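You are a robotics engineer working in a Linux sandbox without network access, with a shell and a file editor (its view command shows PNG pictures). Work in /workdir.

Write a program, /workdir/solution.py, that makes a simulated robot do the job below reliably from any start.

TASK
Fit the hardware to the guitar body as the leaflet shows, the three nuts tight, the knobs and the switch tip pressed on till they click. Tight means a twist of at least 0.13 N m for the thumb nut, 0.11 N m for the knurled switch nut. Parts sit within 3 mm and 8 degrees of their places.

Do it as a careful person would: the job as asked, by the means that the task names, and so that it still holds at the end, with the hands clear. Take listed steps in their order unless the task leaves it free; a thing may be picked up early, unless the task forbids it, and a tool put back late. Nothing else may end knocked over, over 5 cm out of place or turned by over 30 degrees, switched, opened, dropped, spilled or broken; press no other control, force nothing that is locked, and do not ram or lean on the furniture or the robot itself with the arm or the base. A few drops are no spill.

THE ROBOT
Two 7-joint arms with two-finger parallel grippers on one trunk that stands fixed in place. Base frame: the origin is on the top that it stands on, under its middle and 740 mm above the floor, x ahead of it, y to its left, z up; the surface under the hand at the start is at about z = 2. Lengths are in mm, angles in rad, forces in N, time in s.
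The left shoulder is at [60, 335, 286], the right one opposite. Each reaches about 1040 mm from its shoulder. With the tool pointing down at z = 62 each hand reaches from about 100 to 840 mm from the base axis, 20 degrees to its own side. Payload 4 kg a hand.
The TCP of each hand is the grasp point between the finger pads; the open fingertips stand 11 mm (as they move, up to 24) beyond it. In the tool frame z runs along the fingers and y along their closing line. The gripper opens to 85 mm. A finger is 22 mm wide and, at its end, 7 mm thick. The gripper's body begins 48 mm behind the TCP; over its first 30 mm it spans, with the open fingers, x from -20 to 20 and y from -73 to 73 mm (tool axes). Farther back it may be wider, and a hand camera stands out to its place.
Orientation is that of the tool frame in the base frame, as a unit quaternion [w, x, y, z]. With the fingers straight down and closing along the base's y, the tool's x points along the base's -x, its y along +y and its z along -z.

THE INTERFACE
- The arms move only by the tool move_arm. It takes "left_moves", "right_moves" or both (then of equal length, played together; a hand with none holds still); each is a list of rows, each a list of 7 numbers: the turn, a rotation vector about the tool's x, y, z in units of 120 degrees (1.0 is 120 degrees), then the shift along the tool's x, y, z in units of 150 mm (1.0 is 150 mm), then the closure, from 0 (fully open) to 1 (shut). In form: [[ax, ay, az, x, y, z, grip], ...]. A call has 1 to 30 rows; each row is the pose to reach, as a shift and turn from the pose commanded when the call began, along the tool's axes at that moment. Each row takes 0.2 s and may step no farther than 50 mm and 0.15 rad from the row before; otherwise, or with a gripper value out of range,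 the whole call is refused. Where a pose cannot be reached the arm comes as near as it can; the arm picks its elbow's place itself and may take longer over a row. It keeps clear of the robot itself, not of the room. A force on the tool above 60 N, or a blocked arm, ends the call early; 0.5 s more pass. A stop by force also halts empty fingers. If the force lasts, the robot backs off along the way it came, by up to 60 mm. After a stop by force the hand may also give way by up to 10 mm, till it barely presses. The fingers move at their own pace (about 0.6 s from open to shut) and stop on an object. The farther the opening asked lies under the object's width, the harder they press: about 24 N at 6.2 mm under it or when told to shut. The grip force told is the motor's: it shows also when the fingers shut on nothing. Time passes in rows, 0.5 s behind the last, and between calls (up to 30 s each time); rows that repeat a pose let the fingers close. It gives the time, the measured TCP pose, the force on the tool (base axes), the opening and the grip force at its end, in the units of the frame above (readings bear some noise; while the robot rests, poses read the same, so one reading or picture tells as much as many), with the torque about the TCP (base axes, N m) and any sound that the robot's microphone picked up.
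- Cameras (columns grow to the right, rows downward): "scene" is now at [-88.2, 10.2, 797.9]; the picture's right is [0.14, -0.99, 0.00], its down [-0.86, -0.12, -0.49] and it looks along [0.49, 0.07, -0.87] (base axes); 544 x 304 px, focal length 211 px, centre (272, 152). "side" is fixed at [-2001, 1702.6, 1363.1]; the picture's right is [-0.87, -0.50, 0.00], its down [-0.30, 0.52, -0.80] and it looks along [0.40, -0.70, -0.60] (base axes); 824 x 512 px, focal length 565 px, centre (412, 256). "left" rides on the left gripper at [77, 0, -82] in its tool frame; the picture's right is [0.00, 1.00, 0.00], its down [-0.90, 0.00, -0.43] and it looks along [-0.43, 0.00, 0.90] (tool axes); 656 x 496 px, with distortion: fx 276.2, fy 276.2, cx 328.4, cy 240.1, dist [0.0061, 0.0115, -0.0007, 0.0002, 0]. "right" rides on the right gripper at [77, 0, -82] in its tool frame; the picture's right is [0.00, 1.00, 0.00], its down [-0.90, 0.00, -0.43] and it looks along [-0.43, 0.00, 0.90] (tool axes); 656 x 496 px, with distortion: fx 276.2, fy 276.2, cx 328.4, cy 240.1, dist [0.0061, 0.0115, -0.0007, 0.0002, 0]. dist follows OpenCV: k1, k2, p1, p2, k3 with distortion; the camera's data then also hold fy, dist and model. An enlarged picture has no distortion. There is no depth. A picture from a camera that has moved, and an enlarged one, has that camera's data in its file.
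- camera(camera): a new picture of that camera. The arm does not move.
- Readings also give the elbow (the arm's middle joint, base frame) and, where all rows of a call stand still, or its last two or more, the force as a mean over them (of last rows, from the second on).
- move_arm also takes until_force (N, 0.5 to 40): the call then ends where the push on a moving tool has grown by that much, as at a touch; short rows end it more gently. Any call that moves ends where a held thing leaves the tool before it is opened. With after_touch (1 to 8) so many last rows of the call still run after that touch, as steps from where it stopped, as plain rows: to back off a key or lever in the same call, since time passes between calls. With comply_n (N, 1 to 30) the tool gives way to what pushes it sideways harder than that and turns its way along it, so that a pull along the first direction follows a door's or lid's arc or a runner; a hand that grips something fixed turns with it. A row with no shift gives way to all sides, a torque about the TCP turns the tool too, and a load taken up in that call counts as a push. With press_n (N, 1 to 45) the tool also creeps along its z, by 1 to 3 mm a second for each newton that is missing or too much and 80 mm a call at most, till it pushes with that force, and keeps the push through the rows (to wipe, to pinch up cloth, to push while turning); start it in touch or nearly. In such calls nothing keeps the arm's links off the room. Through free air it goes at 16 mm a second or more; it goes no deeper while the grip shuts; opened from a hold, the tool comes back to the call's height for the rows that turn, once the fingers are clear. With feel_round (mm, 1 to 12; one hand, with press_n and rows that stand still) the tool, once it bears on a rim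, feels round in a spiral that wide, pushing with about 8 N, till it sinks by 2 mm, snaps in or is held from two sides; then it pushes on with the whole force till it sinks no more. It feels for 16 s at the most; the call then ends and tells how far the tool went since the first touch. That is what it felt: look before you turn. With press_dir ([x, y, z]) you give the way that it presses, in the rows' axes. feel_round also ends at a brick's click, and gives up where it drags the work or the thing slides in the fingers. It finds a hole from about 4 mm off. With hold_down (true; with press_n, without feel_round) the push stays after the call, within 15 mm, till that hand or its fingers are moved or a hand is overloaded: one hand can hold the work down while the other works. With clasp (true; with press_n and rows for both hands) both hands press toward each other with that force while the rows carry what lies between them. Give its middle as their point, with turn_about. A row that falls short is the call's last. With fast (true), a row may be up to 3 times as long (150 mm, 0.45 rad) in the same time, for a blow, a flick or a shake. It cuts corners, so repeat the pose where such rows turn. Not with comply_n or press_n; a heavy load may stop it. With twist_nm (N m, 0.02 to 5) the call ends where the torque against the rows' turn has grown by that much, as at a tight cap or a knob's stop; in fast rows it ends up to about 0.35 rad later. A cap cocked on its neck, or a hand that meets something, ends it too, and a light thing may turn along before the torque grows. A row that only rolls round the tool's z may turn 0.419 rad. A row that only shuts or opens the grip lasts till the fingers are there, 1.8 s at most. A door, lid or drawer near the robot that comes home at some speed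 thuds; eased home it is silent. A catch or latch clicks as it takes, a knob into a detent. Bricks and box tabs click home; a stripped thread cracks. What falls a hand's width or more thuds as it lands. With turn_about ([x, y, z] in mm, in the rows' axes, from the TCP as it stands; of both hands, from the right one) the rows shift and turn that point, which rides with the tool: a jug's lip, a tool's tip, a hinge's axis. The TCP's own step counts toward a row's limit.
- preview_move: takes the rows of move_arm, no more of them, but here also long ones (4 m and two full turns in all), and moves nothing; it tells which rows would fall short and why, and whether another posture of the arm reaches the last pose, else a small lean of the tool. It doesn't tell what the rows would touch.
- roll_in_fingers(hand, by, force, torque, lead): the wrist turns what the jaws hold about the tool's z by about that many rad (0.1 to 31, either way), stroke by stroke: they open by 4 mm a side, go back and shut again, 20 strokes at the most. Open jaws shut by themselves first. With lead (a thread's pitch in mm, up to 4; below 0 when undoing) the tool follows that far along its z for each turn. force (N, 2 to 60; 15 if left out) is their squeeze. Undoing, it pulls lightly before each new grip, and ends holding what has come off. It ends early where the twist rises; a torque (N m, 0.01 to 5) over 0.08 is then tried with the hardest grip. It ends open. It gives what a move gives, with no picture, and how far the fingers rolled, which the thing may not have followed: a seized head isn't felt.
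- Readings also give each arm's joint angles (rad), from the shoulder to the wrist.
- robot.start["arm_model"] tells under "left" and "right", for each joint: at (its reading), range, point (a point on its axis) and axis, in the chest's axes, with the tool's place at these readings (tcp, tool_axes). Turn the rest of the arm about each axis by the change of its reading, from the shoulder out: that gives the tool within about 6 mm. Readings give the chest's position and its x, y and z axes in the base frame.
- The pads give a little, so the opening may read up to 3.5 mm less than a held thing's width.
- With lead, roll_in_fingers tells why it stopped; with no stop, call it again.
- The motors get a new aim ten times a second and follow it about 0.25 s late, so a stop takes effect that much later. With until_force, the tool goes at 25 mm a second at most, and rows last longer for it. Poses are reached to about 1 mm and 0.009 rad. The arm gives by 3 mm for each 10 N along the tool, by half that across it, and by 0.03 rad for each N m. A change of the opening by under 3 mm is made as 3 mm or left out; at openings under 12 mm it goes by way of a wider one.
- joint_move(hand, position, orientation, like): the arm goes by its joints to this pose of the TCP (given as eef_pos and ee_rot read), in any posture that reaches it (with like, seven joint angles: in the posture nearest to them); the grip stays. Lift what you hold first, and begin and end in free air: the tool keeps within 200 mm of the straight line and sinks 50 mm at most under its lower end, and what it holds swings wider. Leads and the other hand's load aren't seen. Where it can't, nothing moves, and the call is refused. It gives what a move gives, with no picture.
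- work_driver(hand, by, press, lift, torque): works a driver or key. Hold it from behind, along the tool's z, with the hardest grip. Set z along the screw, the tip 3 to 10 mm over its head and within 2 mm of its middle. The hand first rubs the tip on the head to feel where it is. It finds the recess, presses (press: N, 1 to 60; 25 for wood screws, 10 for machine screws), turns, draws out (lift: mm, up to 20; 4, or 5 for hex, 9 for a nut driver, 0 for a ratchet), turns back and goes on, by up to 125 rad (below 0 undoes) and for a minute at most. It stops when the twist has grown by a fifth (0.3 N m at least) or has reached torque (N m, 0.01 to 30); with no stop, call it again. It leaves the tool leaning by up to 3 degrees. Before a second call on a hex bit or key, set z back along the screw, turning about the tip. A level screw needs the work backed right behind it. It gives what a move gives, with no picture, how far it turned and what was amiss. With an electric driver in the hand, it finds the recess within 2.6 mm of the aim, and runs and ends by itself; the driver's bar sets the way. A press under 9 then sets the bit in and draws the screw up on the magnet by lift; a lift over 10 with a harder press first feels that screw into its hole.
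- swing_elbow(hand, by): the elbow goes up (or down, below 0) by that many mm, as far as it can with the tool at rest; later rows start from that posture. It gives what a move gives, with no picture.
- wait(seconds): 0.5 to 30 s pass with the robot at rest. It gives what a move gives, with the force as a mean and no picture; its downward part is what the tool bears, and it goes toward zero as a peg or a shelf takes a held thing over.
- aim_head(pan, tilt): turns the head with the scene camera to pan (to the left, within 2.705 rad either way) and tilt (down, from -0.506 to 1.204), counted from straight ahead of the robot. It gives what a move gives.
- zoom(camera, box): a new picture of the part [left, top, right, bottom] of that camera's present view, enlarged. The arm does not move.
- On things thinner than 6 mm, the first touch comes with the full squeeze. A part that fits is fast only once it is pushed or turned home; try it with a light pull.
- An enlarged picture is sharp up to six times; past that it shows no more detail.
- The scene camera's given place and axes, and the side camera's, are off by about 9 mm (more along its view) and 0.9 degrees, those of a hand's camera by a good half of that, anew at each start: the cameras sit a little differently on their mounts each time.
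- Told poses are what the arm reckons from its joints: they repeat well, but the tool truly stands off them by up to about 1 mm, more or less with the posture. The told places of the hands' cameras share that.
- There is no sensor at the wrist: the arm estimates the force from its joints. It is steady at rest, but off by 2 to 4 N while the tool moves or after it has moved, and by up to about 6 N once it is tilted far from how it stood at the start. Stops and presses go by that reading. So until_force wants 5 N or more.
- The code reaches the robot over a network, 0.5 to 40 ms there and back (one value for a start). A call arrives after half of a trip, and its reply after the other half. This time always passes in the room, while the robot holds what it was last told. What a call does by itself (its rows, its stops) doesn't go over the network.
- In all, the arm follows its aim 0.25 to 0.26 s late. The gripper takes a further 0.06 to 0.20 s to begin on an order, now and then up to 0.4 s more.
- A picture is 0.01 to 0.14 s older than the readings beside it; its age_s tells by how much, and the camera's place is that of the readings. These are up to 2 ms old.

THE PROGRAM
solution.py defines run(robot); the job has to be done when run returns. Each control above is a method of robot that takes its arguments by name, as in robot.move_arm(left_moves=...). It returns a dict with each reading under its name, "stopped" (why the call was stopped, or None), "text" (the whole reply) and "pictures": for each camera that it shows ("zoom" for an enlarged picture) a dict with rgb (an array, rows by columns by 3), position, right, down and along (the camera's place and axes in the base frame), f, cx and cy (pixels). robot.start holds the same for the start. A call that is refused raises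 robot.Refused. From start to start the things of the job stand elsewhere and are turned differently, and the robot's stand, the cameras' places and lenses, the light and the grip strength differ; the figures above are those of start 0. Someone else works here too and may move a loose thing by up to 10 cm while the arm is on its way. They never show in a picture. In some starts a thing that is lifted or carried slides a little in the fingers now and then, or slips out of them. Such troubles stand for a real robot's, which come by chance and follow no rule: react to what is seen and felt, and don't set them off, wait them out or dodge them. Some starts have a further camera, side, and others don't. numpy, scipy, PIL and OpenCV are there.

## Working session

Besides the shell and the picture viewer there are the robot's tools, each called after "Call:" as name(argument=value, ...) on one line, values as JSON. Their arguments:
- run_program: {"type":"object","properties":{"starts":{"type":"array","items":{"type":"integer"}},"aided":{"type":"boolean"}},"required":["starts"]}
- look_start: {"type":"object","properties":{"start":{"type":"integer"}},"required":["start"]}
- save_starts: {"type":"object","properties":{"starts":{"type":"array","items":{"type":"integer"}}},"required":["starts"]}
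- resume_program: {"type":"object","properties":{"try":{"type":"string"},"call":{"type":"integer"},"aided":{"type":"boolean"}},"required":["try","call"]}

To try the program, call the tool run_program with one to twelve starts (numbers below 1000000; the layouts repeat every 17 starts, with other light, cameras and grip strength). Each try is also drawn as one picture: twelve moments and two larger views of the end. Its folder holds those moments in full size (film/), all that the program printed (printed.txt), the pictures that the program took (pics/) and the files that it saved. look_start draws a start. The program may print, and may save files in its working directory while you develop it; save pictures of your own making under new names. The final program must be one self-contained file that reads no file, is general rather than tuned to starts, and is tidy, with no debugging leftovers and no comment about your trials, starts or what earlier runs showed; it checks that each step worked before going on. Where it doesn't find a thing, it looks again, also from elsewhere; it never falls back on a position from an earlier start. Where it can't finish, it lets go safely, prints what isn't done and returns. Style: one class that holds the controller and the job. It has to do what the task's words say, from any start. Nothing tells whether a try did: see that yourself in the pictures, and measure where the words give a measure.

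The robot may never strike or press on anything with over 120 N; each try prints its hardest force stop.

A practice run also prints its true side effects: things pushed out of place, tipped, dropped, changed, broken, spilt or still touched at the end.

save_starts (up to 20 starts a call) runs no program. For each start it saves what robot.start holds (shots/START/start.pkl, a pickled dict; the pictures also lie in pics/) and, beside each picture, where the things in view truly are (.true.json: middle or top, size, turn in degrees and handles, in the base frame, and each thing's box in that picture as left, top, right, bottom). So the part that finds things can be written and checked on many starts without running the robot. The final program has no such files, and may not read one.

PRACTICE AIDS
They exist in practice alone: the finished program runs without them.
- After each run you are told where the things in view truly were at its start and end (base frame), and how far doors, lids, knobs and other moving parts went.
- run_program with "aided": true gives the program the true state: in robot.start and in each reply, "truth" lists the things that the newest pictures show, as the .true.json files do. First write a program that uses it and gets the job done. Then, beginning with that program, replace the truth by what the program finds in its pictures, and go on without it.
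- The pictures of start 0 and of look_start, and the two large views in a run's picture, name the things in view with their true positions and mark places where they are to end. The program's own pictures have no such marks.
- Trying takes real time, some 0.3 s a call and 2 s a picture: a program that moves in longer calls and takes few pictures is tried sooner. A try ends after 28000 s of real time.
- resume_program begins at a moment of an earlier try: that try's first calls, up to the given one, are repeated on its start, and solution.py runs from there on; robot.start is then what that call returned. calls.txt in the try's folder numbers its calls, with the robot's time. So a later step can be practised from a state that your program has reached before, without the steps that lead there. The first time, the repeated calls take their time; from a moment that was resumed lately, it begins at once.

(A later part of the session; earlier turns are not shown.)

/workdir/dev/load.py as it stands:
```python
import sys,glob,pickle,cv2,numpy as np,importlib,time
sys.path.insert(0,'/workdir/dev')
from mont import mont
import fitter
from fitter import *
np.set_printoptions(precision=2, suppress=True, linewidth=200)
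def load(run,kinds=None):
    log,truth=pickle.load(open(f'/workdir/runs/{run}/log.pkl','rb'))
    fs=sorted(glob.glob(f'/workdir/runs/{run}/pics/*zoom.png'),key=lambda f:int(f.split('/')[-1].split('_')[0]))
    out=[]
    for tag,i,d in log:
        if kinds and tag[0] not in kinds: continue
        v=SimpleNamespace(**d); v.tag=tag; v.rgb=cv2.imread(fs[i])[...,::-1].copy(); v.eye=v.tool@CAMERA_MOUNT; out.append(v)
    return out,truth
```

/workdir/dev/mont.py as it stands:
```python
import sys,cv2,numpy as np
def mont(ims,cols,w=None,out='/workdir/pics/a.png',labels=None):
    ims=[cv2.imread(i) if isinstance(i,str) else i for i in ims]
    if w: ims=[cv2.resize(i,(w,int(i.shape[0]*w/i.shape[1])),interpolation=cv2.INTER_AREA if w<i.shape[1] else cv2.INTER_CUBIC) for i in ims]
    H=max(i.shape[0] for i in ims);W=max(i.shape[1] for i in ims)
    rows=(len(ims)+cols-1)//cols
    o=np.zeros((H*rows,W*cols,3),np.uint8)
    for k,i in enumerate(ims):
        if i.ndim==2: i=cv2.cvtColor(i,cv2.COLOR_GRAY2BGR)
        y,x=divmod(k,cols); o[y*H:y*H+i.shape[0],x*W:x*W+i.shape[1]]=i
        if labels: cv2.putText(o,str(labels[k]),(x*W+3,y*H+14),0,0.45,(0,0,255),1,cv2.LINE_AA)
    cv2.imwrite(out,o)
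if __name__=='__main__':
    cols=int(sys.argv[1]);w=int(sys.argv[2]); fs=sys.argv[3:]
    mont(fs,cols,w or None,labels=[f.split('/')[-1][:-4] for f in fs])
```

```bash
cd /workdir/dev; cat src/70_plans.py src/80_job.py
```

```text
    # ----------------------------------------------------------------- plans

    def picking(self, hand, part, hold):
        """For each grip of a hold, the cheapest way to take a part by it: the cost, the tool's pose and the gap."""
        poses = (part.pose @ part.kind.spins)[None] @ hold.grips[:, None]
        skin = carry(part.pose, part.kind.skin)
        sunk = np.clip(self.tight[cells(skin)].min() - skin[:, 2].min(), 0, 1.5)
        cost = 0.7 * tilt_of(poses) + tilt_of(poses) ** 2 + 3 * poses[..., 2, 1] ** 2
        cost += self.setbacks * self.random.random(poses.shape[1])
        cost[(tilt_of(poses) > 1.1) | (np.abs(poses[..., 2, 1]) > 0.65)] = np.inf
        cost[np.isfinite(cost)] += self.strain(hand, poses[np.isfinite(cost)])
        extra, gaps = np.full(cost.shape, np.inf), np.zeros(cost.shape)
        for gap, price in reversed(GRIP_GAPS):
            gap = min(gap, (FULL_OPENING - hold.width) / 2)
            free = np.isfinite(cost) & (np.isfinite(extra) | (gaps == 0).all())
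            for distance in (0, 25):
                free[free] = self.clearance(shifted(poses[free], distance * way_out(poses[free]) + sunk * UP),
                                            hold.width, gap) > 0
            extra[free], gaps[free] = price, gap
        free = np.isfinite(extra)
        extra[free] += 0.6 * (self.height_over(self.wide, poses[free], finger_points(hold.width, 4)) < 0)
        best = np.arange(len(poses)), (cost + extra).argmin(1)
        return (cost + extra)[best], poses[best], gaps[best]

    def fitting(self, hand, step, width, grips, slack=0.0):
        """For each grip, the cheapest way to fit the part from it: the cost, the spin and the height of release."""
        poses = (self.body @ step.home @ step.kind.spins)[None] @ grips[:, None]
        cost = (1 + self.setbacks) * (1.5 * tilt_of(poses) + 1.5 * tilt_of(poses) ** 2)
        cost[tilt_of(poses) > (0.01 if step.twist else 1.15)] = np.inf
        if step.twist:
            cost[np.hypot(*grips[:, :2, 3].T) > 1.5] = np.inf
        cost[np.isfinite(cost)] += self.strain(hand, poses[np.isfinite(cost)])
        lift = np.zeros(cost.shape)
        lift[np.isfinite(cost)] = -self.clearance(poses[np.isfinite(cost)], width, RELEASE_GAP)
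        cost[lift > step.drop + slack + 0.2 * self.setbacks] = np.inf
        lift = np.maximum(0, lift)
        cost += 0.2 * lift
        if step.twist:
            cost = ndimage.maximum_filter1d(cost, 5, axis=1, mode="wrap")
        best = np.arange(len(poses)), cost.argmin(1)
        return cost[best], step.kind.spins[best[1]], lift[best]

    def free_spots(self, kind):
        """Some level spots on the bench and the boards with room round them for a part."""
        heights = self.tight[::MAP_CELL, ::MAP_CELL]
        uneven = (cv2.morphologyEx(heights, cv2.MORPH_GRADIENT, disc(1)) > 1) | (heights > 20) | ~self.work_area
        radius = max(38, kind.radius + 12) / MAP_CELL
        free = ~grown(uneven, radius)
        unmarked = free & ~grown(self.marked, radius / 2)
        spots = (self.places + heights[..., None] * UP)[::8, ::8][(unmarked if unmarked.sum() > 2000 else free)[::8, ::8]]
        return self.random.permutation(spots)[:100]

    def resting(self, hand, step, width, grip, spots):
        """The cheapest way to set a part down on a spot and later take it on from there: the cost and the tool's pose.

        A round part that lies on its side will be taken at a slant, with the wrist toward its top.
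        """
        rest, target = rests(step.kind, width, grip[None])[1][0], (self.body @ step.home)[:3, 3]
        top = (rest @ np.linalg.inv(grip))[:3, 2]
        lying = step.kind.round and abs(top[2]) < 0.5
        retake = frame(turn(np.arctan2(-top[1], -top[0]) * UP) @ turn([0, -0.9 * lying, 0]) @ TOOL_DOWN, 20 * UP)
        floors = frame(headings(12)[:, None], spots)
        later = np.min([self.strain(other, floors @ retake)
                        + self.strain(other, frame(headings(12) @ retake[:3, :3], target)).min() for other in HANDS], 0)
        room = self.height_over(self.wide, (floors @ retake).reshape(-1, 4, 4), hand_points(width + 12))
        later += 8 * (room.reshape(later.shape) < HAND_ROOM + 3)
        poses = floors @ rest
        cost = self.strain(hand, poses) + np.minimum(later if lying else later.min(0), 12)
        cost += 0.002 * np.linalg.norm(spots - target, axis=1)
        able = np.isfinite(cost)
        cost[able] += np.where(self.clearance(shifted(poses[able], 2 * UP), width, RELEASE_GAP) > -0.5, 0, np.inf)
        best = np.unravel_index(cost.argmin(), cost.shape)
        return cost[best], poses[best]

    def plan(self, step):
        """The cheapest way to take a loose part: straight to its place, or first to a spot where it lies better.

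        There is none if things leave no room for the fingers.
        """
        plans, takes = [], []
        for part in self.loose_parts(step.kind):
            self.draw_heights(without=part)
            for hand, hold in product(HANDS, step.kind.holds):
                cost, poses, gaps = self.picking(hand, part, hold)
                able = np.isfinite(cost)
                if able.any():
                    takes.append(SimpleNamespace(part=part, hand=hand, width=hold.width, grips=hold.grips[able],
                                                 cost=(cost + hold.cost)[able] + 8 * (part.share < SURELY),
                                                 poses=poses[able], gaps=gaps[able]))
                    cost = takes[-1].cost + self.fitting(hand, step, hold.width, takes[-1].grips)[0]
                    plans.append((cost.min() + 0.3 * self.parked[hand], takes[-1], cost.argmin(), True))
        self.draw_heights()
        detour = 3 + 2 * self.detours
        if min((plan[0] for plan in plans), default=np.inf) > detour + 2:
            spots = self.free_spots(step.kind)
            for take in takes:
                cost, poses = rests(step.kind, take.width, take.grips)
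                cost += detour + take.cost
                order = np.argsort(cost)
                for index in order[np.sort(np.unique(tilt_of(poses[order]) // 0.15, return_index=True)[1])[:6]]:
                    plans.append((cost[index] + self.resting(take.hand, step, take.width, take.grips[index], spots)[0],
                                  take, index, False))
        cost, take, index, direct = min(plans, key=lambda plan: plan[0], default=(np.inf, None, 0, False))
        if not np.isfinite(cost):
            return None
        return SimpleNamespace(part=take.part, hand=take.hand, width=take.width, pose=take.poses[index],
                               gap=take.gaps[index], direct=direct, cost=cost)

    def opening_for(self, skin):
        """The shift that takes a part, given by the points of its skin, farthest into the open on its level."""
        level = (np.abs(self.tight[::MAP_CELL, ::MAP_CELL] - skin[:, 2].min()) < 4) & self.work_area
        room = MAP_CELL * (ndimage.distance_transform_edt(level) - ndimage.distance_transform_edt(~level))
        shifts = (headings(16)[:, None, :, 0] * [[15], [25], [40], [60]]).reshape(-1, 3)
        path = skin[::5] + np.linspace(0, 1, 7)[:, None, None, None] * shifts[:, None]
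        room = room[cells(path, MAP_CELL)].min(2)
        merit = np.minimum(room[-1], 20) - 0.1 * np.linalg.norm(shifts, axis=1) + 3 * (room.min(0) - room[0])
        return shifts[np.argmax(merit + 2 * self.setbacks * self.random.random(len(shifts)))]

    def touching(self, point, opening=0.0, shift=np.zeros(3), slack=0.0):
        """The hand and its pose with the fingertips at a point, or up to the slack over it, and free to make a shift."""
        lean_x, lean_y, roll, x, y = grid(*[[0, -0.22, 0.22, -0.45, 0.45]] * 2, np.arange(48) * np.pi / 24,
                                          [0, -4, 4, -7.5, 7.5], [0, -3.5, 3.5]).T
        poses = frame(turn(np.c_[lean_x, lean_y, 0 * x]) @ turn(roll[:, None] * UP) @ TOOL_DOWN, point)
        lowest = np.clip(-30 * poses[:, 2, :2], -4, 4)
        poses = poses @ frame(origin=np.c_[np.c_[x, y] - lowest, 0 * x - fingertip(opening)])
        lift = np.zeros(len(poses))
        for share in (0, 0.5, 1):
            able = lift <= slack
            lift[able] = np.maximum(lift[able], -self.clearance(shifted(poses[able], share * shift), opening, 0))
        poses = shifted(poses, lift[:, None] * UP)
        cost = np.array([self.strain(hand, poses) + 0.7 * self.parked[hand]
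                         + 0.5 * np.linalg.norm(rotvec(poses @ np.linalg.inv(self.aim[hand])), axis=1) for hand in HANDS])
        cost += np.where(lift <= slack, lift, np.inf) + 6 * tilt_of(poses) + 0.3 * np.abs(x) + 0.6 * np.abs(y)
        if not np.isfinite(cost.min()):
            raise RuntimeError("there is no room for the fingers")
        hand, index = np.unravel_index(cost.argmin(), cost.shape)
        return HANDS[hand], poses[index]
    # -------------------------------------------------------------- handling

    def drag(self, part):
        """Draws a hemmed-in part into the open: a small one between the fingers, a long one under their tips."""
        self.forget(part)
        skin, middle = carry(part.pose, part.kind.skin), carry(part.pose, part.kind.middle)
        shift = self.opening_for(skin)
        if part.kind.round:
            opening, height = np.hypot(*part.kind.size[1:]) + 6, self.tight[cells(skin)].min() + 1.5
            hand, pose = self.touching([*middle[:2], height], opening, shift, slack=5)
            self.travel(hand, shifted(pose, 35 * UP), opening)
            self.line(hand, pose, step=2.5, rest=1, until_force=TOUCH_FORCE)
            self.set_fingers(hand, 0)
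            self.line(hand, shifted(self.aim[hand], shift + UP), step=4, rest=1, until_force=LIFTING_FORCE)
        else:
            crest = skin[skin[:, 2] > skin[:, 2].max() - 1]
            crest = crest[np.linalg.norm(crest - crest.mean(0), axis=1).argmin()]
            opening, (hand, pose) = 0, self.touching(crest, 0, shift)
            self.travel(hand, shifted(pose, 35 * UP), opening)
            self.line(hand, shifted(pose, -1.5 * UP), step=2.5, until_force=5.0)
            start = self.aim[hand]
            self.bear_down(hand, TOUCH_FORCE, [start] * 4 + self.steps([start, shifted(start, shift)], 2.5))
        self.let_go(hand, opening)
        self.recover(middle + shift, part.kind)

    def pick(self, plan):
        """Takes a loose part, once a last look has shown that it is still there."""
        hand, part, kind = plan.hand, plan.part, plan.part.kind
        out, grip = way_out(plan.pose), np.linalg.inv(part.pose) @ plan.pose
        self.travel(hand, shifted(plan.pose, (kind.size[2] + 28) * out), FULL_OPENING)
        view = self.look(hand, carry(part.pose, kind.middle), kind.radius + 12)
        seen = refit([view], kind, part.pose, [2, 2, 0.4, 0.01, 0.01, 1e-3 if kind.round else 0.03], [2.5, 1.5, 0.8, 0.4])
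        if seen.share < PERHAPS:
            self.forget(part)
            raise RuntimeError("it is no longer where it was")
        goal = seen.pose @ grip
        self.line(hand, shifted(goal, (kind.size[2] + 12) * out), plan.width + 2 * plan.gap, rest=3)
        if not self.line(hand, goal, step=4, rest=1, until_force=TOUCH_FORCE):
            if (self.aim[hand][:3, 3] - goal[:3, 3]) @ out > 2.5:
                self.line(hand, shifted(self.aim[hand], 45 * out))
                self.forget(part)
                raise RuntimeError("the fingers met something on the way to it")
            self.line(hand, shifted(self.aim[hand], 0.7 * out))
        grip = np.linalg.inv(seen.pose) @ self.aim[hand]
        self.set_fingers(hand, 0)
        self.forget(part)
        if not -4.5 < self.opening(hand) - plan.width < 1.5:
            self.let_go(hand, plan.width + 2 * plan.gap)
            raise RuntimeError("the fingers did not close on it as they should")
        self.held[hand] = SimpleNamespace(kind=kind, grip=grip, width=plan.width, down=-goal[2, :3], fits=plan.direct)
        if not self.line(hand, shifted(self.aim[hand], 14 * UP), step=4, until_force=LIFTING_FORCE):
            self.let_go(hand, plan.width + 2 * plan.gap)
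            raise RuntimeError("it does not come free")
        self.last_seen = None
        self.line(hand, shifted(self.aim[hand], 36 * unit(out + UP)), step=10)

    def let_go(self, hand, opening):
        """Opens the fingers and draws them back."""
        self.held[hand] = None
        self.set_fingers(hand, opening)
        self.line(hand, shifted(self.aim[hand], 40 * way_out(self.aim[hand])), step=8, rest=3)

    def recover(self, point, kind):
        """Measures a part that was let go near a point; if it isn't there, it will be sought round about."""
        self.last_seen = point
        part = self.examine(point, kind, 20)
        if part:
            self.last_seen = None
        return part

    def check_grip(self, hand):
        """Measures how the part lies between the pads."""
        part = self.held[hand]
        kind, pose = part.kind, np.linalg.inv(part.grip)
        view = self.look(hand, carry(self.reading(hand) @ pose, kind.middle), kind.radius + 12)
        view.eye = self.mount[hand]
        seen = find_in_fingers(view, kind, pose, np.array([part.down, -view.tool[2, :3]]))
        if seen.share < PERHAPS:
            part.fits = False
            raise RuntimeError("it does not lie in the fingers as it should")
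        part.grip = np.linalg.inv(seen.pose)

    def set_down(self, hand, step):
        """Sets the held part down on a free spot, as nearly upright as its grip allows, and measures it there."""
        part = self.held[hand]
        cost, goal = self.resting(hand, step, part.width, part.grip, self.free_spots(part.kind))
        if not np.isfinite(cost):
            raise RuntimeError("there is no spot to set it down on")
        self.travel(hand, shifted(goal, 25 * UP))
        self.line(hand, shifted(goal, -(0.5 + 1.5 * abs(goal[2, 1])) * UP), step=2.5, rest=2, until_force=TOUCH_FORCE)
        point = carry(self.aim[hand] @ np.linalg.inv(part.grip), part.kind.middle)
        self.detours += 1
        if abs(goal[2, 1]) > 0.3:
            # The lower finger is drawn out level from under the part, while the upper one nudges it over.
            self.held[hand] = None
            self.set_fingers(hand, part.width + 4)
            self.line(hand, shifted(self.aim[hand], 3 * UP - 44 * goal[2, 1] * goal[:3, 1] * [1, 1, 0]), step=2)
        self.let_go(hand, part.width + 2 * RELEASE_GAP + 4)
        self.recover(point, part.kind)

    def locate_place(self, hand, step):
        """The body's pose as this hand sees it at the place of a step."""
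        centre, radius = step.home[:3, 3] * [1, 1, 0], step.kind.radius + 3
        for again in (False, True):
            views = self.stereo(carry(self.body, centre + 8 * UP), radius + 14, [hand])
            edges = body_edges(self.done, centre, radius)
            body = fit(views, self.body, edges, centre, [1.5, 1.5, 0.7, 1e-4, 1e-4, 1e-4 if step.kind.round else 0.004],
                       [2, 1.2, 0.7, 0.4, 0.3])
            if np.divide(*edge_support(views, body, edges)) > (0.25 if again else 0.4):
                return body
            self.track_body(hand)
        return self.body

    def upright_grip(self, hand, step):
        """The grip to reckon with: a nut is taken to be in line with the tool if it nearly is."""
        part = self.held[hand]
        pose = np.linalg.inv(part.grip)
        if step.twist and angle_between(pose[:3, 2], -UP) < 0.1:
            middle = carry(pose, part.kind.middle)
            pose = frame(turn(swing(pose[:3, 2], -UP)), middle) @ shifted(pose, -middle)
        return np.linalg.inv(pose)

    def seat_of(self, hand, step, body):
        """The tool's pose with the held part home, and how far above it the fingers have to stay."""
        grip = self.upright_grip(hand, step)
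        cost, spin, lift = self.fitting(hand, step, self.held[hand].width, grip[None], slack=1.5)
        if not np.isfinite(cost[0]):
            self.held[hand].fits = False
            raise RuntimeError("it cannot be fitted from this grip")
        return body @ step.home @ spin[0] @ grip, lift[0]

    def insert(self, hand, step):
        """Sets the held part on its place; all but a nut is let go there."""
        body = self.locate_place(hand, step)
        self.travel(hand, shifted(self.seat_of(hand, step, body)[0], (step.depth + 20) * UP))
        self.check_grip(hand)
        seat, lift = self.seat_of(hand, step, body)
        self.travel(hand, shifted(seat, (step.depth + 12) * UP))
        self.clicked = False
        self.line(hand, shifted(seat, (lift - 0.5) * UP), step=2, rest=2, until_force=TOUCH_FORCE)
        if self.aim[hand][2, 3] - seat[2, 3] > max(step.depth - 3, lift + 1.5):
            self.bear_down(hand, SEATING_FORCE, [self.aim[hand]] * 6, feel_round=3)
        self.placed = SimpleNamespace(hand=hand, home=body @ step.home, seat=seat, rise=0.0, tries=0, fast=True,
                                      opening=self.held[hand].width + 2 * RELEASE_GAP)
        if not step.twist:
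            self.let_go(hand, self.placed.opening)

    def bear_down(self, hand, force, poses, **options):
        """Runs through the poses while pushing straight down with a force, then eases off."""
        if self.play(hand, poses, press_n=force, press_dir=(-self.aim[hand][2, :3]).tolist(), **options):
            pose = self.reading(hand)
            self.aim[hand] = shifted(pose, -ARM_GIVE * force * UP)
            self.line(hand, pose)

    def screw_down(self, step, placed):
        """Rolls a nut down its thread till it is tight; fingers that have let it go first come round it again."""
        hand = placed.hand
        if not self.held[hand]:
            self.travel(hand, shifted(placed.seat, (step.depth + 25) * UP), placed.opening)
            self.line(hand, shifted(placed.seat, placed.rise * UP), step=2, rest=2, until_force=TOUCH_FORCE)
        self.held[hand] = None
        for _ in range(5):
            self.state = self.robot.roll_in_fingers(hand=hand, by=25.0, force=15.0, torque=step.twist, lead=THREAD_PITCH)
            if self.state["stopped"]:
                break
        placed.fast = "rose to the torque" in (self.state["stopped"] or "")
        self.aim[hand] = self.reading(hand)
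        self.let_go(hand, placed.opening)

    def press_home(self, step, placed):
        """Presses on the top of a part with the shut fingertips, to make it click."""
        hand, seat = self.touching(carry(placed.home, step.kind.size[2] * UP))
        self.travel(hand, shifted(seat, (step.depth + 14) * UP), 0)
        self.line(hand, shifted(seat, -16 * UP), step=1.5, until_force=CLICK_FORCE + 4 * placed.tries)
        self.line(hand, shifted(seat, 45 * UP), step=10, rest=3)
        placed.hand, placed.fast = hand, self.clicked

    def inspect(self, step, placed):
        """The sighting of a part that stands in line with its place, if it does; else it is a loose part again."""
        kind, home = step.kind, placed.home

        def in_line(part):
            miss = np.linalg.inv(placed.home) @ part.pose
            return (part.kind is kind and part.share > PROBABLY and np.hypot(*miss[:2, 3]) < 2 and miss[2, 2] > 0.995
                    and (kind.round or abs(miss[0, 1]) < 0.08))

        views = self.stereo(carry(home, kind.middle), kind.radius + 14, [placed.hand])
        seen = likeliest([refit(views, kind, shifted(home, rise * UP), [1, 1, 3, 0.05, 0.05, 0.02], [2, 1.2, 0.7, 0.4])
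                          for rise in np.arange(0, step.depth + 3, 3)])
        if not in_line(seen):
            seen = self.recover(home[:3, 3], kind)
        if seen and not in_line(seen):
            self.track_body(placed.hand)
            placed.home = self.body @ step.home
            placed.seat = placed.home @ np.linalg.inv(home) @ placed.seat
        return seen if seen and in_line(seen) else None

    # --------------------------------------------------------------- the job

    def fetch(self, step):
        """Brings a loose part one move nearer to its place."""
        if not any(self.held.values()):
            plan = self.plan(step)
            if not plan:
                return self.drag(max(self.loose_parts(step.kind), key=lambda part: part.share))
            self.pick(plan)
        hand = next(hand for hand in HANDS if self.held[hand])
        return self.insert(hand, step) if self.held[hand].fits else self.set_down(hand, step)

    def attempt(self, step):
        """Goes on with a step from the state that it is in; tells whether the part is fitted now."""
        if not self.placed:
            self.fetch(step)
        placed = self.placed
        if not placed:
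            return False
        if step.twist:
            self.screw_down(step, placed)
        elif step.clicks:
            self.press_home(step, placed)
        seen, self.placed = self.inspect(step, placed), None
        if not seen:
            raise RuntimeError("it does not sit on its place")
        placed.rise, placed.tries = seen.pose[2, 3] - placed.home[2, 3], placed.tries + 1
        self.loose = [part for part in self.loose if part is not seen]
        if abs(placed.rise) < 2.2 and (placed.fast or placed.tries == 3):
            self.unsure += [] if placed.fast else [step.kind.name]
            return True
        if (step.twist or step.clicks) and placed.tries < 3:
            self.placed = placed
        else:
            self.note(seen)
        raise RuntimeError("it is not home yet")

    def persist(self, name, action):
        """Repeats an action till it tells that it is done; tells whether that came about."""
        self.setbacks = self.detours = 0
        for _ in range(ATTEMPTS):
            try:
                if action():
                    return True
            except (RuntimeError, self.robot.Refused) as trouble:
                print(f"{name}: {trouble}")
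                self.setbacks += 1
        return False

    def prepare(self):
        for hand in HANDS:
            if self.mount[hand] is CAMERA_MOUNT:
                self.calibrate(hand)
        self.find_bench()
        return True

    def withdraw(self):
        """Sets down what a hand still holds, and takes both hands away from the work."""
        for hand in sorted(HANDS, key=lambda hand: not self.held[hand]):
            if self.held[hand]:
                self.set_down(hand, STEPS[len(self.done)])
        for hand in HANDS:
            self.park(hand)
        return True

    def run(self):
        if self.persist("the bench", self.prepare):
            for step in STEPS:
                if not self.persist(step.kind.name, lambda: self.attempt(step)):
                    break
                self.done.append(step)
                self.draw_heights()
        self.persist("the hands", self.withdraw)
        undone = [step.kind.name for step in STEPS[len(self.done):]]
        print("Not fitted: " + ", ".join(undone) if undone else "All parts are fitted.")
        if self.unsure:
            print("In place, but not known to be tight or to have clicked: " + ", ".join(self.unsure))


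def run(robot):
    GuitarFitter(robot).run()
```

```bash
cd /workdir/dev; cat t9.py; cat t8.py; cat lv.py; cat logged.py; ls; ls /workdir; nproc
```

```text
from load import *
res=pickle.load(open('paper.pkl','rb')); places=map_places()
foot=grid(np.arange(0,14,2),np.arange(-210,211,2),[0])
tiles=[]
for run,lc,ly,b,paper,seen in res:
    paper=paper.astype(np.float32)/255
    near=np.linalg.norm(places[...,:2]-b[:2],axis=2)<480
    c0,p0=best_match(paper,foot,np.radians(np.arange(-10,11)),14,near)
    # one-sided: paper behind, none in front
    sm=cv2.blur(paper,(1,5)); step=np.clip(np.roll(sm,-3,0)-np.roll(sm,3,0),0,1)
    front=np.clip(paper-np.roll(cv2.blur(paper,(1,7)),11,0),0,1)
    c1,p1=best_match(front,foot,np.radians(np.arange(-10,11)),14,near)
    y=lambda p: np.degrees(np.arctan2(p[1,0],p[0,0])).round()
    print(run,int(run.split('start')[1])%17,lc,f"old {c0:.2f} {p0[:2,3]} {y(p0)}  new {c1:.2f} {p1[:2,3]} {y(p1)}")
from sv import *
from multiprocessing import Pool
def surveys(run):
    log=open(f'/workdir/runs/{run}/log.txt').read(); out=[]
    for m in re.finditer(r'find_bench \[',log):
        rest=log[m.end():]; b=min((rest+'measure_body').index('measure_body'),(rest+'find_boards').index('find_boards'))
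        out.append([int(x) for x in re.findall(r'pic v(\d+)',rest[:b])])
    return [o for o in out if len(o)>8]
def job(run):
    out=[]
    try:
        for idx in surveys(run)[:2]:
            V,L=lv(run,*idx); m=chart(V,16.0); t=[t for t in truth(run) if t['name']=='guitar leaflet']; b=[t for t in truth(run) if t['name']=='guitar body']
            out.append((run,t[0]['centre'] if t else None,t[0]['yaw'] if t else None,b[0]['centre'],(m['paper']*255).astype(np.uint8),m['seen']))
    except Exception as e: print(run,e)
    return out
if __name__=='__main__':
    R=[r for r in runs() if not r.startswith(('017','018','019','020','021'))]
    with Pool(2) as P: res=sum(P.map(job,R),[])
    pickle.dump(res,open('paper.pkl','wb'))
    for r in res: print(r[:4])
from load import *
from pv import files
def lv(run,*idx):
    L=pickle.load(open(f'/workdir/runs/{run}/log.pkl','rb')); F=files(run); out=[]
    for i in idx:
        v=SimpleNamespace(**[d for d in L['views'] if d['index']==i][0]); v.rgb=cv2.imread(F[i])[...,::-1].copy()
        v.tones=tones(v.rgb); v.soft=cv2.GaussianBlur(v.tones,(0,0),2); v.mount=L['mount'][v.hand]; out.append(v)
    return out,L
def draw(v,pose,edges,col=(0,0,255),im=None):
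    im=v.rgb[...,::-1].copy() if im is None else im
    for u in trace(v,pose,edges)[1]: cv2.circle(im,tuple((u*16).astype(int)),14,col,-1,cv2.LINE_AA,4)
    return im
def P(o,z,yaw):
    z=unit(np.array(z,float)); a=np.radians(yaw); x=np.array([np.cos(a),np.sin(a),0]); x[2]=-(x@z)/z[2]; x=unit(x)
    return frame(np.c_[x,np.cross(z,x),z],o)
KN={k.name:k for k in KINDS}

# ---- development logging
import pickle, time, traceback, re
np.set_printoptions(precision=2, suppress=True, linewidth=250)
LOG=open('log.txt','w'); VIEWS=[]; DEPTH=[0]
def say(*a): print(' '*DEPTH[0]+' '.join(str(x) for x in a),file=LOG,flush=True)
def brief(x):
    if isinstance(x,np.ndarray):
        if x.shape==(4,4): return f"<{x[:3,3]} z{x[:3,2]} yaw{np.degrees(np.arctan2(x[1,0],x[0,0])):.2f}>"
        return str(x) if x.size<8 else f"arr{x.shape}"
    if isinstance(x,SimpleNamespace):
        if hasattr(x,'skin'): return x.name
        if hasattr(x,'rgb'): return f"v{getattr(x,'index','')}"
        if hasattr(x,'depth'): return f"step{[s is x for s in STEPS].index(True)}"
        return '{'+' '.join(f"{k}={brief(v)}" for k,v in vars(x).items())+'}'
    if isinstance(x,(list,tuple)): return '['+' '.join(brief(v) for v in x[:13])+']'
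    if isinstance(x,float): return f"{x:.3f}".rstrip('0')
    return 'fn' if callable(x) else str(x)
class Abort(Exception): pass
class Rec:
    def __init__(s,r): s._r=r; s.start=r.start; s.Refused=r.Refused; s.nz=0; s.n=0; s.t=0; s.truth=[]
    def __getattr__(s,n):
        f=getattr(s._r,n)
        def g(**k):
            try: o=f(**k)
            except s.Refused as e: say('REFUSED',n,e); raise
            s.n+=1; s.t=o.get('t',getattr(s,'t',0))
            if s.t>6200 or s.nz>480: raise Abort('too long')
            if n=='preview_move':
                if 'short' in o['text']: say('PREVIEW',len(list(k.values())[0]),o['text'][:250])
                return o
            if n=='zoom': s.nz+=1; s.truth=o.get('truth') or []
            h=k.get('hand') or ('left' if 'left_moves' in k else 'right')
            opt={a:b for a,b in k.items() if not a.endswith('moves')}
            extra={a:b for a,b in o.items() if not a.startswith(('left','right','chest','head')) and a not in('text','pictures','t','truth','stopped','stops so far') and not a.startswith('stopped')}
            if n in('move_arm','roll_in_fingers','joint_move') and (opt or o.get('stopped') or extra):
                say(f"#{s.n} {n} {h} {brief(list(opt.values()))} -> t{o['t']} {o[h+'_eef_pos']} F{o[h+'_force']} M{o[h+'_moment']} w{o[h+'_grip_width']} STOP={str(o.get('stopped'))[:95]} {extra}")
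                if n=='roll_in_fingers' or 'press_n' in k: say('   TEXT',' | '.join(l for l in o['text'].split('\n') if not l.startswith(('left_','right_','chest','head','t:','truth','left joints','right joints'))) [:700])
            return o
        return g
def traced(f,name,method):
    def g(*a,**k):
        args=brief(list(a[1:] if method else a)+list(k.values()))
        if name in NEST: say(f"{name} {args}"+(f" #{a[0].robot.n} t{getattr(a[0].robot,'t',0)} cpu{time.process_time():.0f}" if method else '')); DEPTH[0]+=1
        try: r=f(*a,**k)
        except RuntimeError as e:
            if name in NEST: say('!!',e)
            raise
        finally: DEPTH[0]-=name in NEST
        if name in NEST:
            if r is not None: say(' =',brief(r))
        else: say(f"{name} {args} = {brief(r)}")
        if name in AFTER: say(' ',AFTER[name](r,*a))
        return r
    return g
def truth_of(f,kind,p):
    c=[t for t in f.robot.truth if t['name']==kind.name]
    if not c: return ''
    t=min(c,key=lambda t:np.linalg.norm(np.array(t['centre'])-p)); return f"TRUE {t['centre']} yaw{t['yaw']} T{t['tilt']} z{t['foot_top_z']}"
NEST='calibrate track_body find_bench find_boards measure_body take_stock examine attempt plan drag pick check_grip set_down locate_place insert bear_down screw_down press_home inspect withdraw'.split()
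AFTER=dict(calibrate=lambda r,f,h:f"mount {f.mount[h][:3,3]-CAMERA_MOUNT[:3,3]}",
  measure_body=lambda r,f,*a:f"body {brief(f.body)} boards {brief(f.boards)} leaflet {brief(f.leaflet)}",
  pick=lambda r,f,p:f"width {f.opening(p.hand)} inhand {brief(np.linalg.inv(f.held[p.hand].grip))}",
  check_grip=lambda r,f,h:f"inhand {brief(np.linalg.inv(f.held[h].grip))} "+truth_of(f,f.held[h].kind,f.aim[h][:3,3])+f" est {carry(f.aim[h]@np.linalg.inv(f.held[h].grip),f.held[h].kind.middle)}",
  examine=lambda r,f,p,k,*a:"examined "+(truth_of(f,r.kind,r.pose[:3,3])+f" est {carry(r.pose,r.kind.middle)} {r.kind.name} {r.share:.2f} z{r.pose[:3,2]}" if r else f"nothing for {k.name} at {p}"),
  inspect=lambda r,f,s,p:"inspected "+(f"{r.share:.2f} {within(p.home,r.pose[:3,3])} " if r else 'NONE ')+truth_of(f,s.kind,p.home[:3,3])+f" home {carry(p.home,s.kind.middle)} fast={p.fast}")
for _n in NEST+['seat_of','unwind','touching']:
    if hasattr(GuitarFitter,_n): setattr(GuitarFitter,_n,traced(getattr(GuitarFitter,_n),_n,True))
_pic=GuitarFitter.picture
def _picture(f,hand,box):
    before=f.aim[hand]; v=_pic(f,hand,box); v.index=f.robot.nz-1
    VIEWS.append(dict(index=v.index,hand=hand,tool=v.tool,eye=v.eye,focal=v.focal,centre=v.centre,opening=v.opening,joints=f.state[hand+'_joint angles'],call=f.robot.n))
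    d=v.tool[:3,3]-before[:3,3]
    say(f"pic v{v.index} {hand} at {v.tool[:3,3].round()} tilt{np.degrees(tilt_of(v.tool)):.0f} aimerr {d} q{np.round(f.state[hand+'_joint angles'],1)}")
    return v
GuitarFitter.picture=_picture
_es=edge_support
def edge_support(views,pose,edges,tolerance=0.3):
    r=_es(views,pose,edges,tolerance)
    if 'part_edges' not in edges.__qualname__: say(f"support {edges.__qualname__[:12]} {r[0]:.0f}/{r[1]:.0f}={r[0]/(r[1]+1e-9):.2f}")
    return r
find_pose=traced(find_pose,'find_pose',False)
_refit=refit
def refit(views,kind,pose,spread,reaches):
    r=_refit(views,kind,pose,spread,reaches)
    if spread[0]!=5: say(f"refit {brief(views)} moved {r.pose[:3,3]-pose[:3,3]} rot {np.degrees(rotvec(r.pose@np.linalg.inv(pose)))} share {r.share:.2f}")
    return r
_fly=GuitarFitter.fly
def _fly2(f,hand,goal,opening=None):
    r=_fly(f,hand,goal,opening)
    if not r: say('FLY failed',hand,brief(goal),'strain',f.strain(hand,goal),'at',brief(f.reading(hand)),f.state[hand+'_joint angles'])
    return r
GuitarFitter.fly=_fly2
_fif=find_in_fingers
def find_in_fingers(view,kind,pose,downs):
    r=_fif(view,kind,pose,downs); say(f"infingers moved {carry(r.pose,kind.middle)-carry(pose,kind.middle)} rot {np.degrees(rotvec(r.pose@np.linalg.inv(pose)))} share {r.share:.2f}"); return r
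def run(robot):
    f=GuitarFitter(Rec(robot))
    if 'TWEAK' in globals(): TWEAK(f)
    try: f.run()
    except Exception: say(traceback.format_exc()); print(traceback.format_exc()[-600:])
    finally:
        pickle.dump(dict(views=VIEWS,body=f.body,mount=f.mount,boards=f.boards,leaflet=f.leaflet),open('log.pkl','wb')); say('END done',len(f.done),'t',f.robot.t,'cpu',time.process_time(),'calls',f.robot.n,'pics',f.robot.nz)
base0.py
blob.py
build.sh
cal007.pkl
cal010.pkl
col.py
collect.py
dims.py
ex2.py
exp1.py
exstat.py
few.py
fitter.py
load.py
logged.py
lv.py
m1.py
m2.py
m3.py
m4.py
m5.py
meas.py
mock.py
mont.py
ortho.py
outl.py
ov.py
paper.pkl
pv.py
res.pkl
show.py
sl.sh
src
src_014
src_016
src_022
subset.py
sv.py
t1.py
t2.py
t3.py
t4.py
t6.py
t7.py
t8.py
t9.py
tboard.py
tcal.py
tchart.py
tcol.py
tcol2.py
tcol3.py
tconf.py
tdark.py
tl.py
tmap.py
tmap2.py
tp2.py
tp3.py
tp4.py
tp5.py
tp6.py
tparts.py
tplan.py
tprof.py
tprof2.py
tslide.py
tstock.py
tworld.py
tworlds.py
w5.pkl
wd.py
worlds.pkl
dev
pics
runs
shots
solution.py
start0
2
```

```bash
cd /workdir/dev; cat load.py sv.py; cat tcol3.py | head -50; ls /workdir/runs | tr '\n' ' '; grep -n -A12 "^ *examine" /workdir/runs/023_start374/log.txt | sed -n 1,30p | cut -c1-260
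```

```text
import sys,glob,pickle,cv2,numpy as np,importlib,time
sys.path.insert(0,'/workdir/dev')
from mont import mont
import fitter
from fitter import *
np.set_printoptions(precision=2, suppress=True, linewidth=200)
def load(run,kinds=None):
    log,truth=pickle.load(open(f'/workdir/runs/{run}/log.pkl','rb'))
    fs=sorted(glob.glob(f'/workdir/runs/{run}/pics/*zoom.png'),key=lambda f:int(f.split('/')[-1].split('_')[0]))
    out=[]
    for tag,i,d in log:
        if kinds and tag[0] not in kinds: continue
        v=SimpleNamespace(**d); v.tag=tag; v.rgb=cv2.imread(fs[i])[...,::-1].copy(); v.eye=v.tool@CAMERA_MOUNT; out.append(v)
    return out,truth
from lv import *
import re,os
def runs(): return [os.path.basename(r) for r in sorted(glob.glob('/workdir/runs/01[1-9]_start*')+glob.glob('/workdir/runs/0[2-9]*_start*')) if os.path.exists(r+'/log.pkl')]
def survey(run):
    log=open(f'/workdir/runs/{run}/log.txt').read()
    a=log.index('find_bench'); b=min(log.index('measure_body'),(log+'find_boards').index('find_boards'))
    return lv(run,*[int(x) for x in re.findall(r'pic v(\d+)',log[a:b])])
def truth(run):
    s=int(run.split('start')[1])%17; import json; out={}
    for c in ('scene','left','right','side'):
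        p=f'/workdir/shots/{s}/pics/000_{c}.true.json'
        if os.path.exists(p):
            for t in json.load(open(p))['things']: out[(t['name'],tuple(t['centre']))]=t
    return list(out.values())
def logged_parts(run):
    log=open(f'/workdir/runs/{run}/log.txt').read().split('\nattempt')[0]; out=[]
    for m in re.finditer(r'^ *= \{kind=(.*?) pose=<\[(.*?)\] z\[(.*?)\] yaw(\S+)> merit=\S+ share=(\S+)\}\n *examined TRUE \[(.*?)\]',log,re.M):
        k=KN[m[1]]; pose=P(np.array(m[2].split(),float),np.array(m[3].split(),float)+[0,0,1e-4],float(m[4]))
        if np.linalg.norm(carry(pose,k.middle)-np.array(m[6].split(','),float))<5: out.append(SimpleNamespace(kind=k,pose=pose,share=.7))
    return out
def all_parts(l):
    from wd import world,LAY
    c=[p for r in runs() if int(r.split('start')[1])%17==l for p in logged_parts(r)]+(world(l).loose if l in LAY else [])
    c+=[SimpleNamespace(kind=KN[t['name']],share=.7,pose=frame(turn(np.radians(t['yaw'])*UP),np.array(t['centre'])-KN[t['name']].middle)) for t in truth(f'x_start{l}') if t['name'] in KN]
    out=[]
    for p in c:
        if all(np.linalg.norm(carry(p.pose,p.kind.middle)-carry(q.pose,q.kind.middle))>9 for q in out) and sum(q.kind is p.kind for q in out)<p.kind.count: out.append(p)
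    return out
from load import *
S=pickle.load(open('/tmp/cols.pkl','rb'))
def T(c):
    g=0.65*np.log((np.asarray(c,float)+14)/(310-np.asarray(c,float))); return np.stack([g.mean(-1),g[...,0]-g[...,1],g[...,1]-g[...,2]],-1)
def LG(c):
    g=np.log(np.asarray(c,float)+5); return np.stack([g.mean(-1),g[...,0]-g[...,1],g[...,1]-g[...,2]],-1)
im=np.full((1200,1800,3),255,np.uint8); C=dict(cream=(0,170,0),steel=(120,120,120),gold=(0,0,255),board=(160,60,0),bench=(0,190,255))
for name in ('bench','board','gold','steel','cream'):
  for run,h,sub,smp in S:
    w=np.median(T(sub),0); wl=np.median(LG(sub),0)
    al=np.vstack([s for r,hh,s,_ in S if r==run and hh==h]); wa=np.median(LG(al),0)
    for n,c in smp:
        if n!=name: continue
        a=T(c)-w; b=LG(c)-wl; d=LG(c)-wa
        for k,(x,y,s) in enumerate([(a[1],a[0],1),(b[1],b[0],1.6),(d[1],d[0],1.6)]): cv2.circle(im,(int(600*k+350+x*700*s),int(300-y*250)),2,C[n],-1)
        for k,(x,y,s) in enumerate([(a[1],a[2],1),(b[1],b[2],1.6),(d[1],d[2],1.6)]): cv2.circle(im,(int(600*k+350+x*700*s),int(950-y*400)),2,C[n],-1)
for k in range(3):
    for x in(-.3,-.2,-.1,0,.1): X=int(600*k+350+x*700*(1.6 if k else 1)); cv2.line(im,(X,0),(X,1200),(200,200,200))
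cv2.imwrite('/workdir/pics/a.png',im)
002_start0 003_start0 004_start0 005_start0 006_start0 006_start17 006_start34 007_start0 007_start7 007_start9 008_start0 009_start0 009_start14 010_start108 010_start126 010_start144 010_start162 010_start18 010_start180 010_start198 010_start216 010_start36 010_start54 010_start72 010_start90 011_start0 011_start7 012_start0 012_start7 013_start0 014_start1 014_start10 014_start2 014_start3 014_start4 014_start5 014_start6 014_start8 015_start340 015_start341 015_start342 015_start343 015_start344 015_start345 015_start346 015_start347 015_start351 015_start352 015_start354 015_start356 016_start357 016_start358 016_start360 016_start362 016_start364 016_start365 016_start369 016_start371 017_start5 018_start5 019_start5 020_start22 020_start39 020_start5 020_start56 021_start22 021_start39 021_start5 021_start56 022_start4 023_start374 023_start378 023_start379 023_start382 023_start388 023_start390 68:  examine [[ 570. -280.    0.] humbucker 20.75] #120 t273.0 cpu47
69-   pic v28 left at [ 498. -213.   93.] tilt17 aimerr [ 0.42 -0.34 -0.1 ] q[ 0.9  0.9  0.1  1.2 -0.1  0.8 -0.1]
70-   pic v29 left at [ 508. -280.   89.] tilt17 aimerr [-0.47  0.02  0.32] q[0.9 1.1 0.  0.8 0.  0.9 0.1]
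71-   find_pose [[v28 v29] humbucker [ 570.   -280.     14.75] [0 17.5] 20.75] = {kind=humbucker pose=<[ 565.08 -279.87   -0.25] z[-0.01 -0.    1.  ] yaw39.63> merit=264.665 share=0.873}
72-   = {kind=humbucker pose=<[ 565.08 -279.87   -0.25] z[-0.01 -0.    1.  ] yaw39.63> merit=264.665 share=0.873}
73:    examined TRUE [565.0, -281.0, 13.0] yaw40.0 T0 z[0.0, 26.0] est [ 565.   -279.9    12.75] humbucker 0.87 z[-0.01 -0.    1.  ]
74:  examine [[ 200. -298.    0.] humbucker 20.75] #126 t285.3 cpu54
75-   pic v30 left at [ 159. -209.   93.] tilt17 aimerr [ 0.44  0.17 -0.15] q[ 1.4  0.6  0.   1.8 -0.   0.4 -0.3]
76-   pic v31 left at [ 193. -262.  114.] tilt0 aimerr [-0.9  -0.54 -0.02] q[ 1.3  0.9 -0.1  1.1  0.   1.1  0. ]
77-   find_pose [[v30 v31] humbucker [ 200.   -298.     14.75] [0 17.5] 20.75] = {kind=humbucker pose=<[ 212.82 -293.88   13.13] z[-0.34  0.    0.94] yaw-125.16> merit=208.043 share=0.75}
78-   = {kind=humbucker pose=<[ 212.82 -293.88   13.13] z[-0.34  0.    0.94] yaw-125.16> merit=208.043 share=0.75}
79:    examined TRUE [208.0, -295.0, 26.0] yaw55.0 T20 z[0.0, 52.0] est [ 208.41 -293.84   25.36] humbucker 0.75 z[-0.34  0.    0.94]
80:  examine [[ 446. -420.    0.] pickup ring 23.25] #132 t299.1 cpu59
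81-   #135 joint_move left [left [204.848 766.533 340.] [0. 0.811 0.585 -0.] [-1.25 0.38 0 1.25 0 1.5 0]] -> t318.2 [204.8, 766.4, 340.2] F[1.3, 0.5, 0.9] M[-0.05, 0.19, -0.07] w85.2 STOP=None {}
82-   unwind [left 1.25] = None
83-   pic v32 right at [ 411. -331.  103.] tilt9 aimerr [-0.53 -1.12 -0.81] q[-0.1  0.4 -0.2  2.2  0.3  0.4 -1. ]
84-   pic v33 right at [ 383. -434.  106.] tilt0 aimerr [ 0.38  0.47 -0.19] q[-0.6  0.4 -0.3  2.1  0.2  0.6 -0.6]
85-   find_pose [[v32 v33] pickup ring [ 446.   -420.     14.75] [0 17.5] 23.25] = {kind=pickup ring pose=<[ 446.78 -420.04   10.25] z[-0.   -0.21  0.98] yaw-157.60> merit=373.221 share=0.846}
86-   = {kind=pickup ring pose=<[ 446.78 -420.04   10.25] z[-0.   -0.21  0.98] yaw-157.60> merit=373.221 share=0.846}
87:    examined TRUE [446.0, -422.0, 15.0] yaw22.0 T12 z[0.0, 29.0] est [ 446.77 -420.9    14.15] pickup ring 0.85 z[-0.   -0.21  0.98]
88:  examine [[ 362. -258.    0.] pickup ring 23.25] #142 t328.8 cpu64
89-   pic v34 right at [ 314. -183.  110.] tilt0 aimerr [ 1.17  0.06 -0.69] q[ 0.2  0.3 -0.4  2.3  0.3  0.6 -1.2]
90-   pic v35 right at [ 291. -280.  123.] tilt8 aimerr [-0.06 -0.14 -0.1 ] q[-0.2  0.3 -0.4  2.3  0.2  0.7 -0.8]
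91-   find_pose [[v34 v35] pickup ring [ 362.   -258.     14.75] [0 17.5] 23.25] = {kind=pickup ring pose=<[ 361.05 -259.33   17.15] z[ 0.01 -0.    1.  ] yaw0.59> merit=339.143 share=0.846}
92-   = {kind=pickup ring pose=<[ 361.05 -259.33   17.15] z[ 0.01 -0.    1.  ] yaw0.59> merit=339.143 share=0.846}
93:    examined TRUE [361.0, -260.0, 22.0] yaw-179.0 T0 z[18.0, 26.0] est [ 361.08 -259.33   21.15] pickup ring 0.85 z[ 0.01 -0.    1.  ]
94:  examine [[280. 470.   0.] tailpiece 24.75] #148 t340.5 cpu68
95-   pic v36 right at [225. 453.  92.] tilt26 aimerr [1.1  0.27 0.05] q[ 1.2  1.2 -0.6  0.8  0.7  0.9 -0.7]
96-   pic v37 right at [284. 358.  81.] tilt17 aimerr [ 0.04  0.38 -0.36] q[ 1.   1.1 -0.6  1.   0.7  0.9 -0.6]
97-   find_pose [[v36 v37] tailpiece [280.   470.    14.75] [0 17.5] 24.75] = {kind=tailpiece pose=<[281.44 469.82   0.57] z[ 0.01 -0.    1.  ] yaw-43.86> merit=299.249 share=0.805}
```

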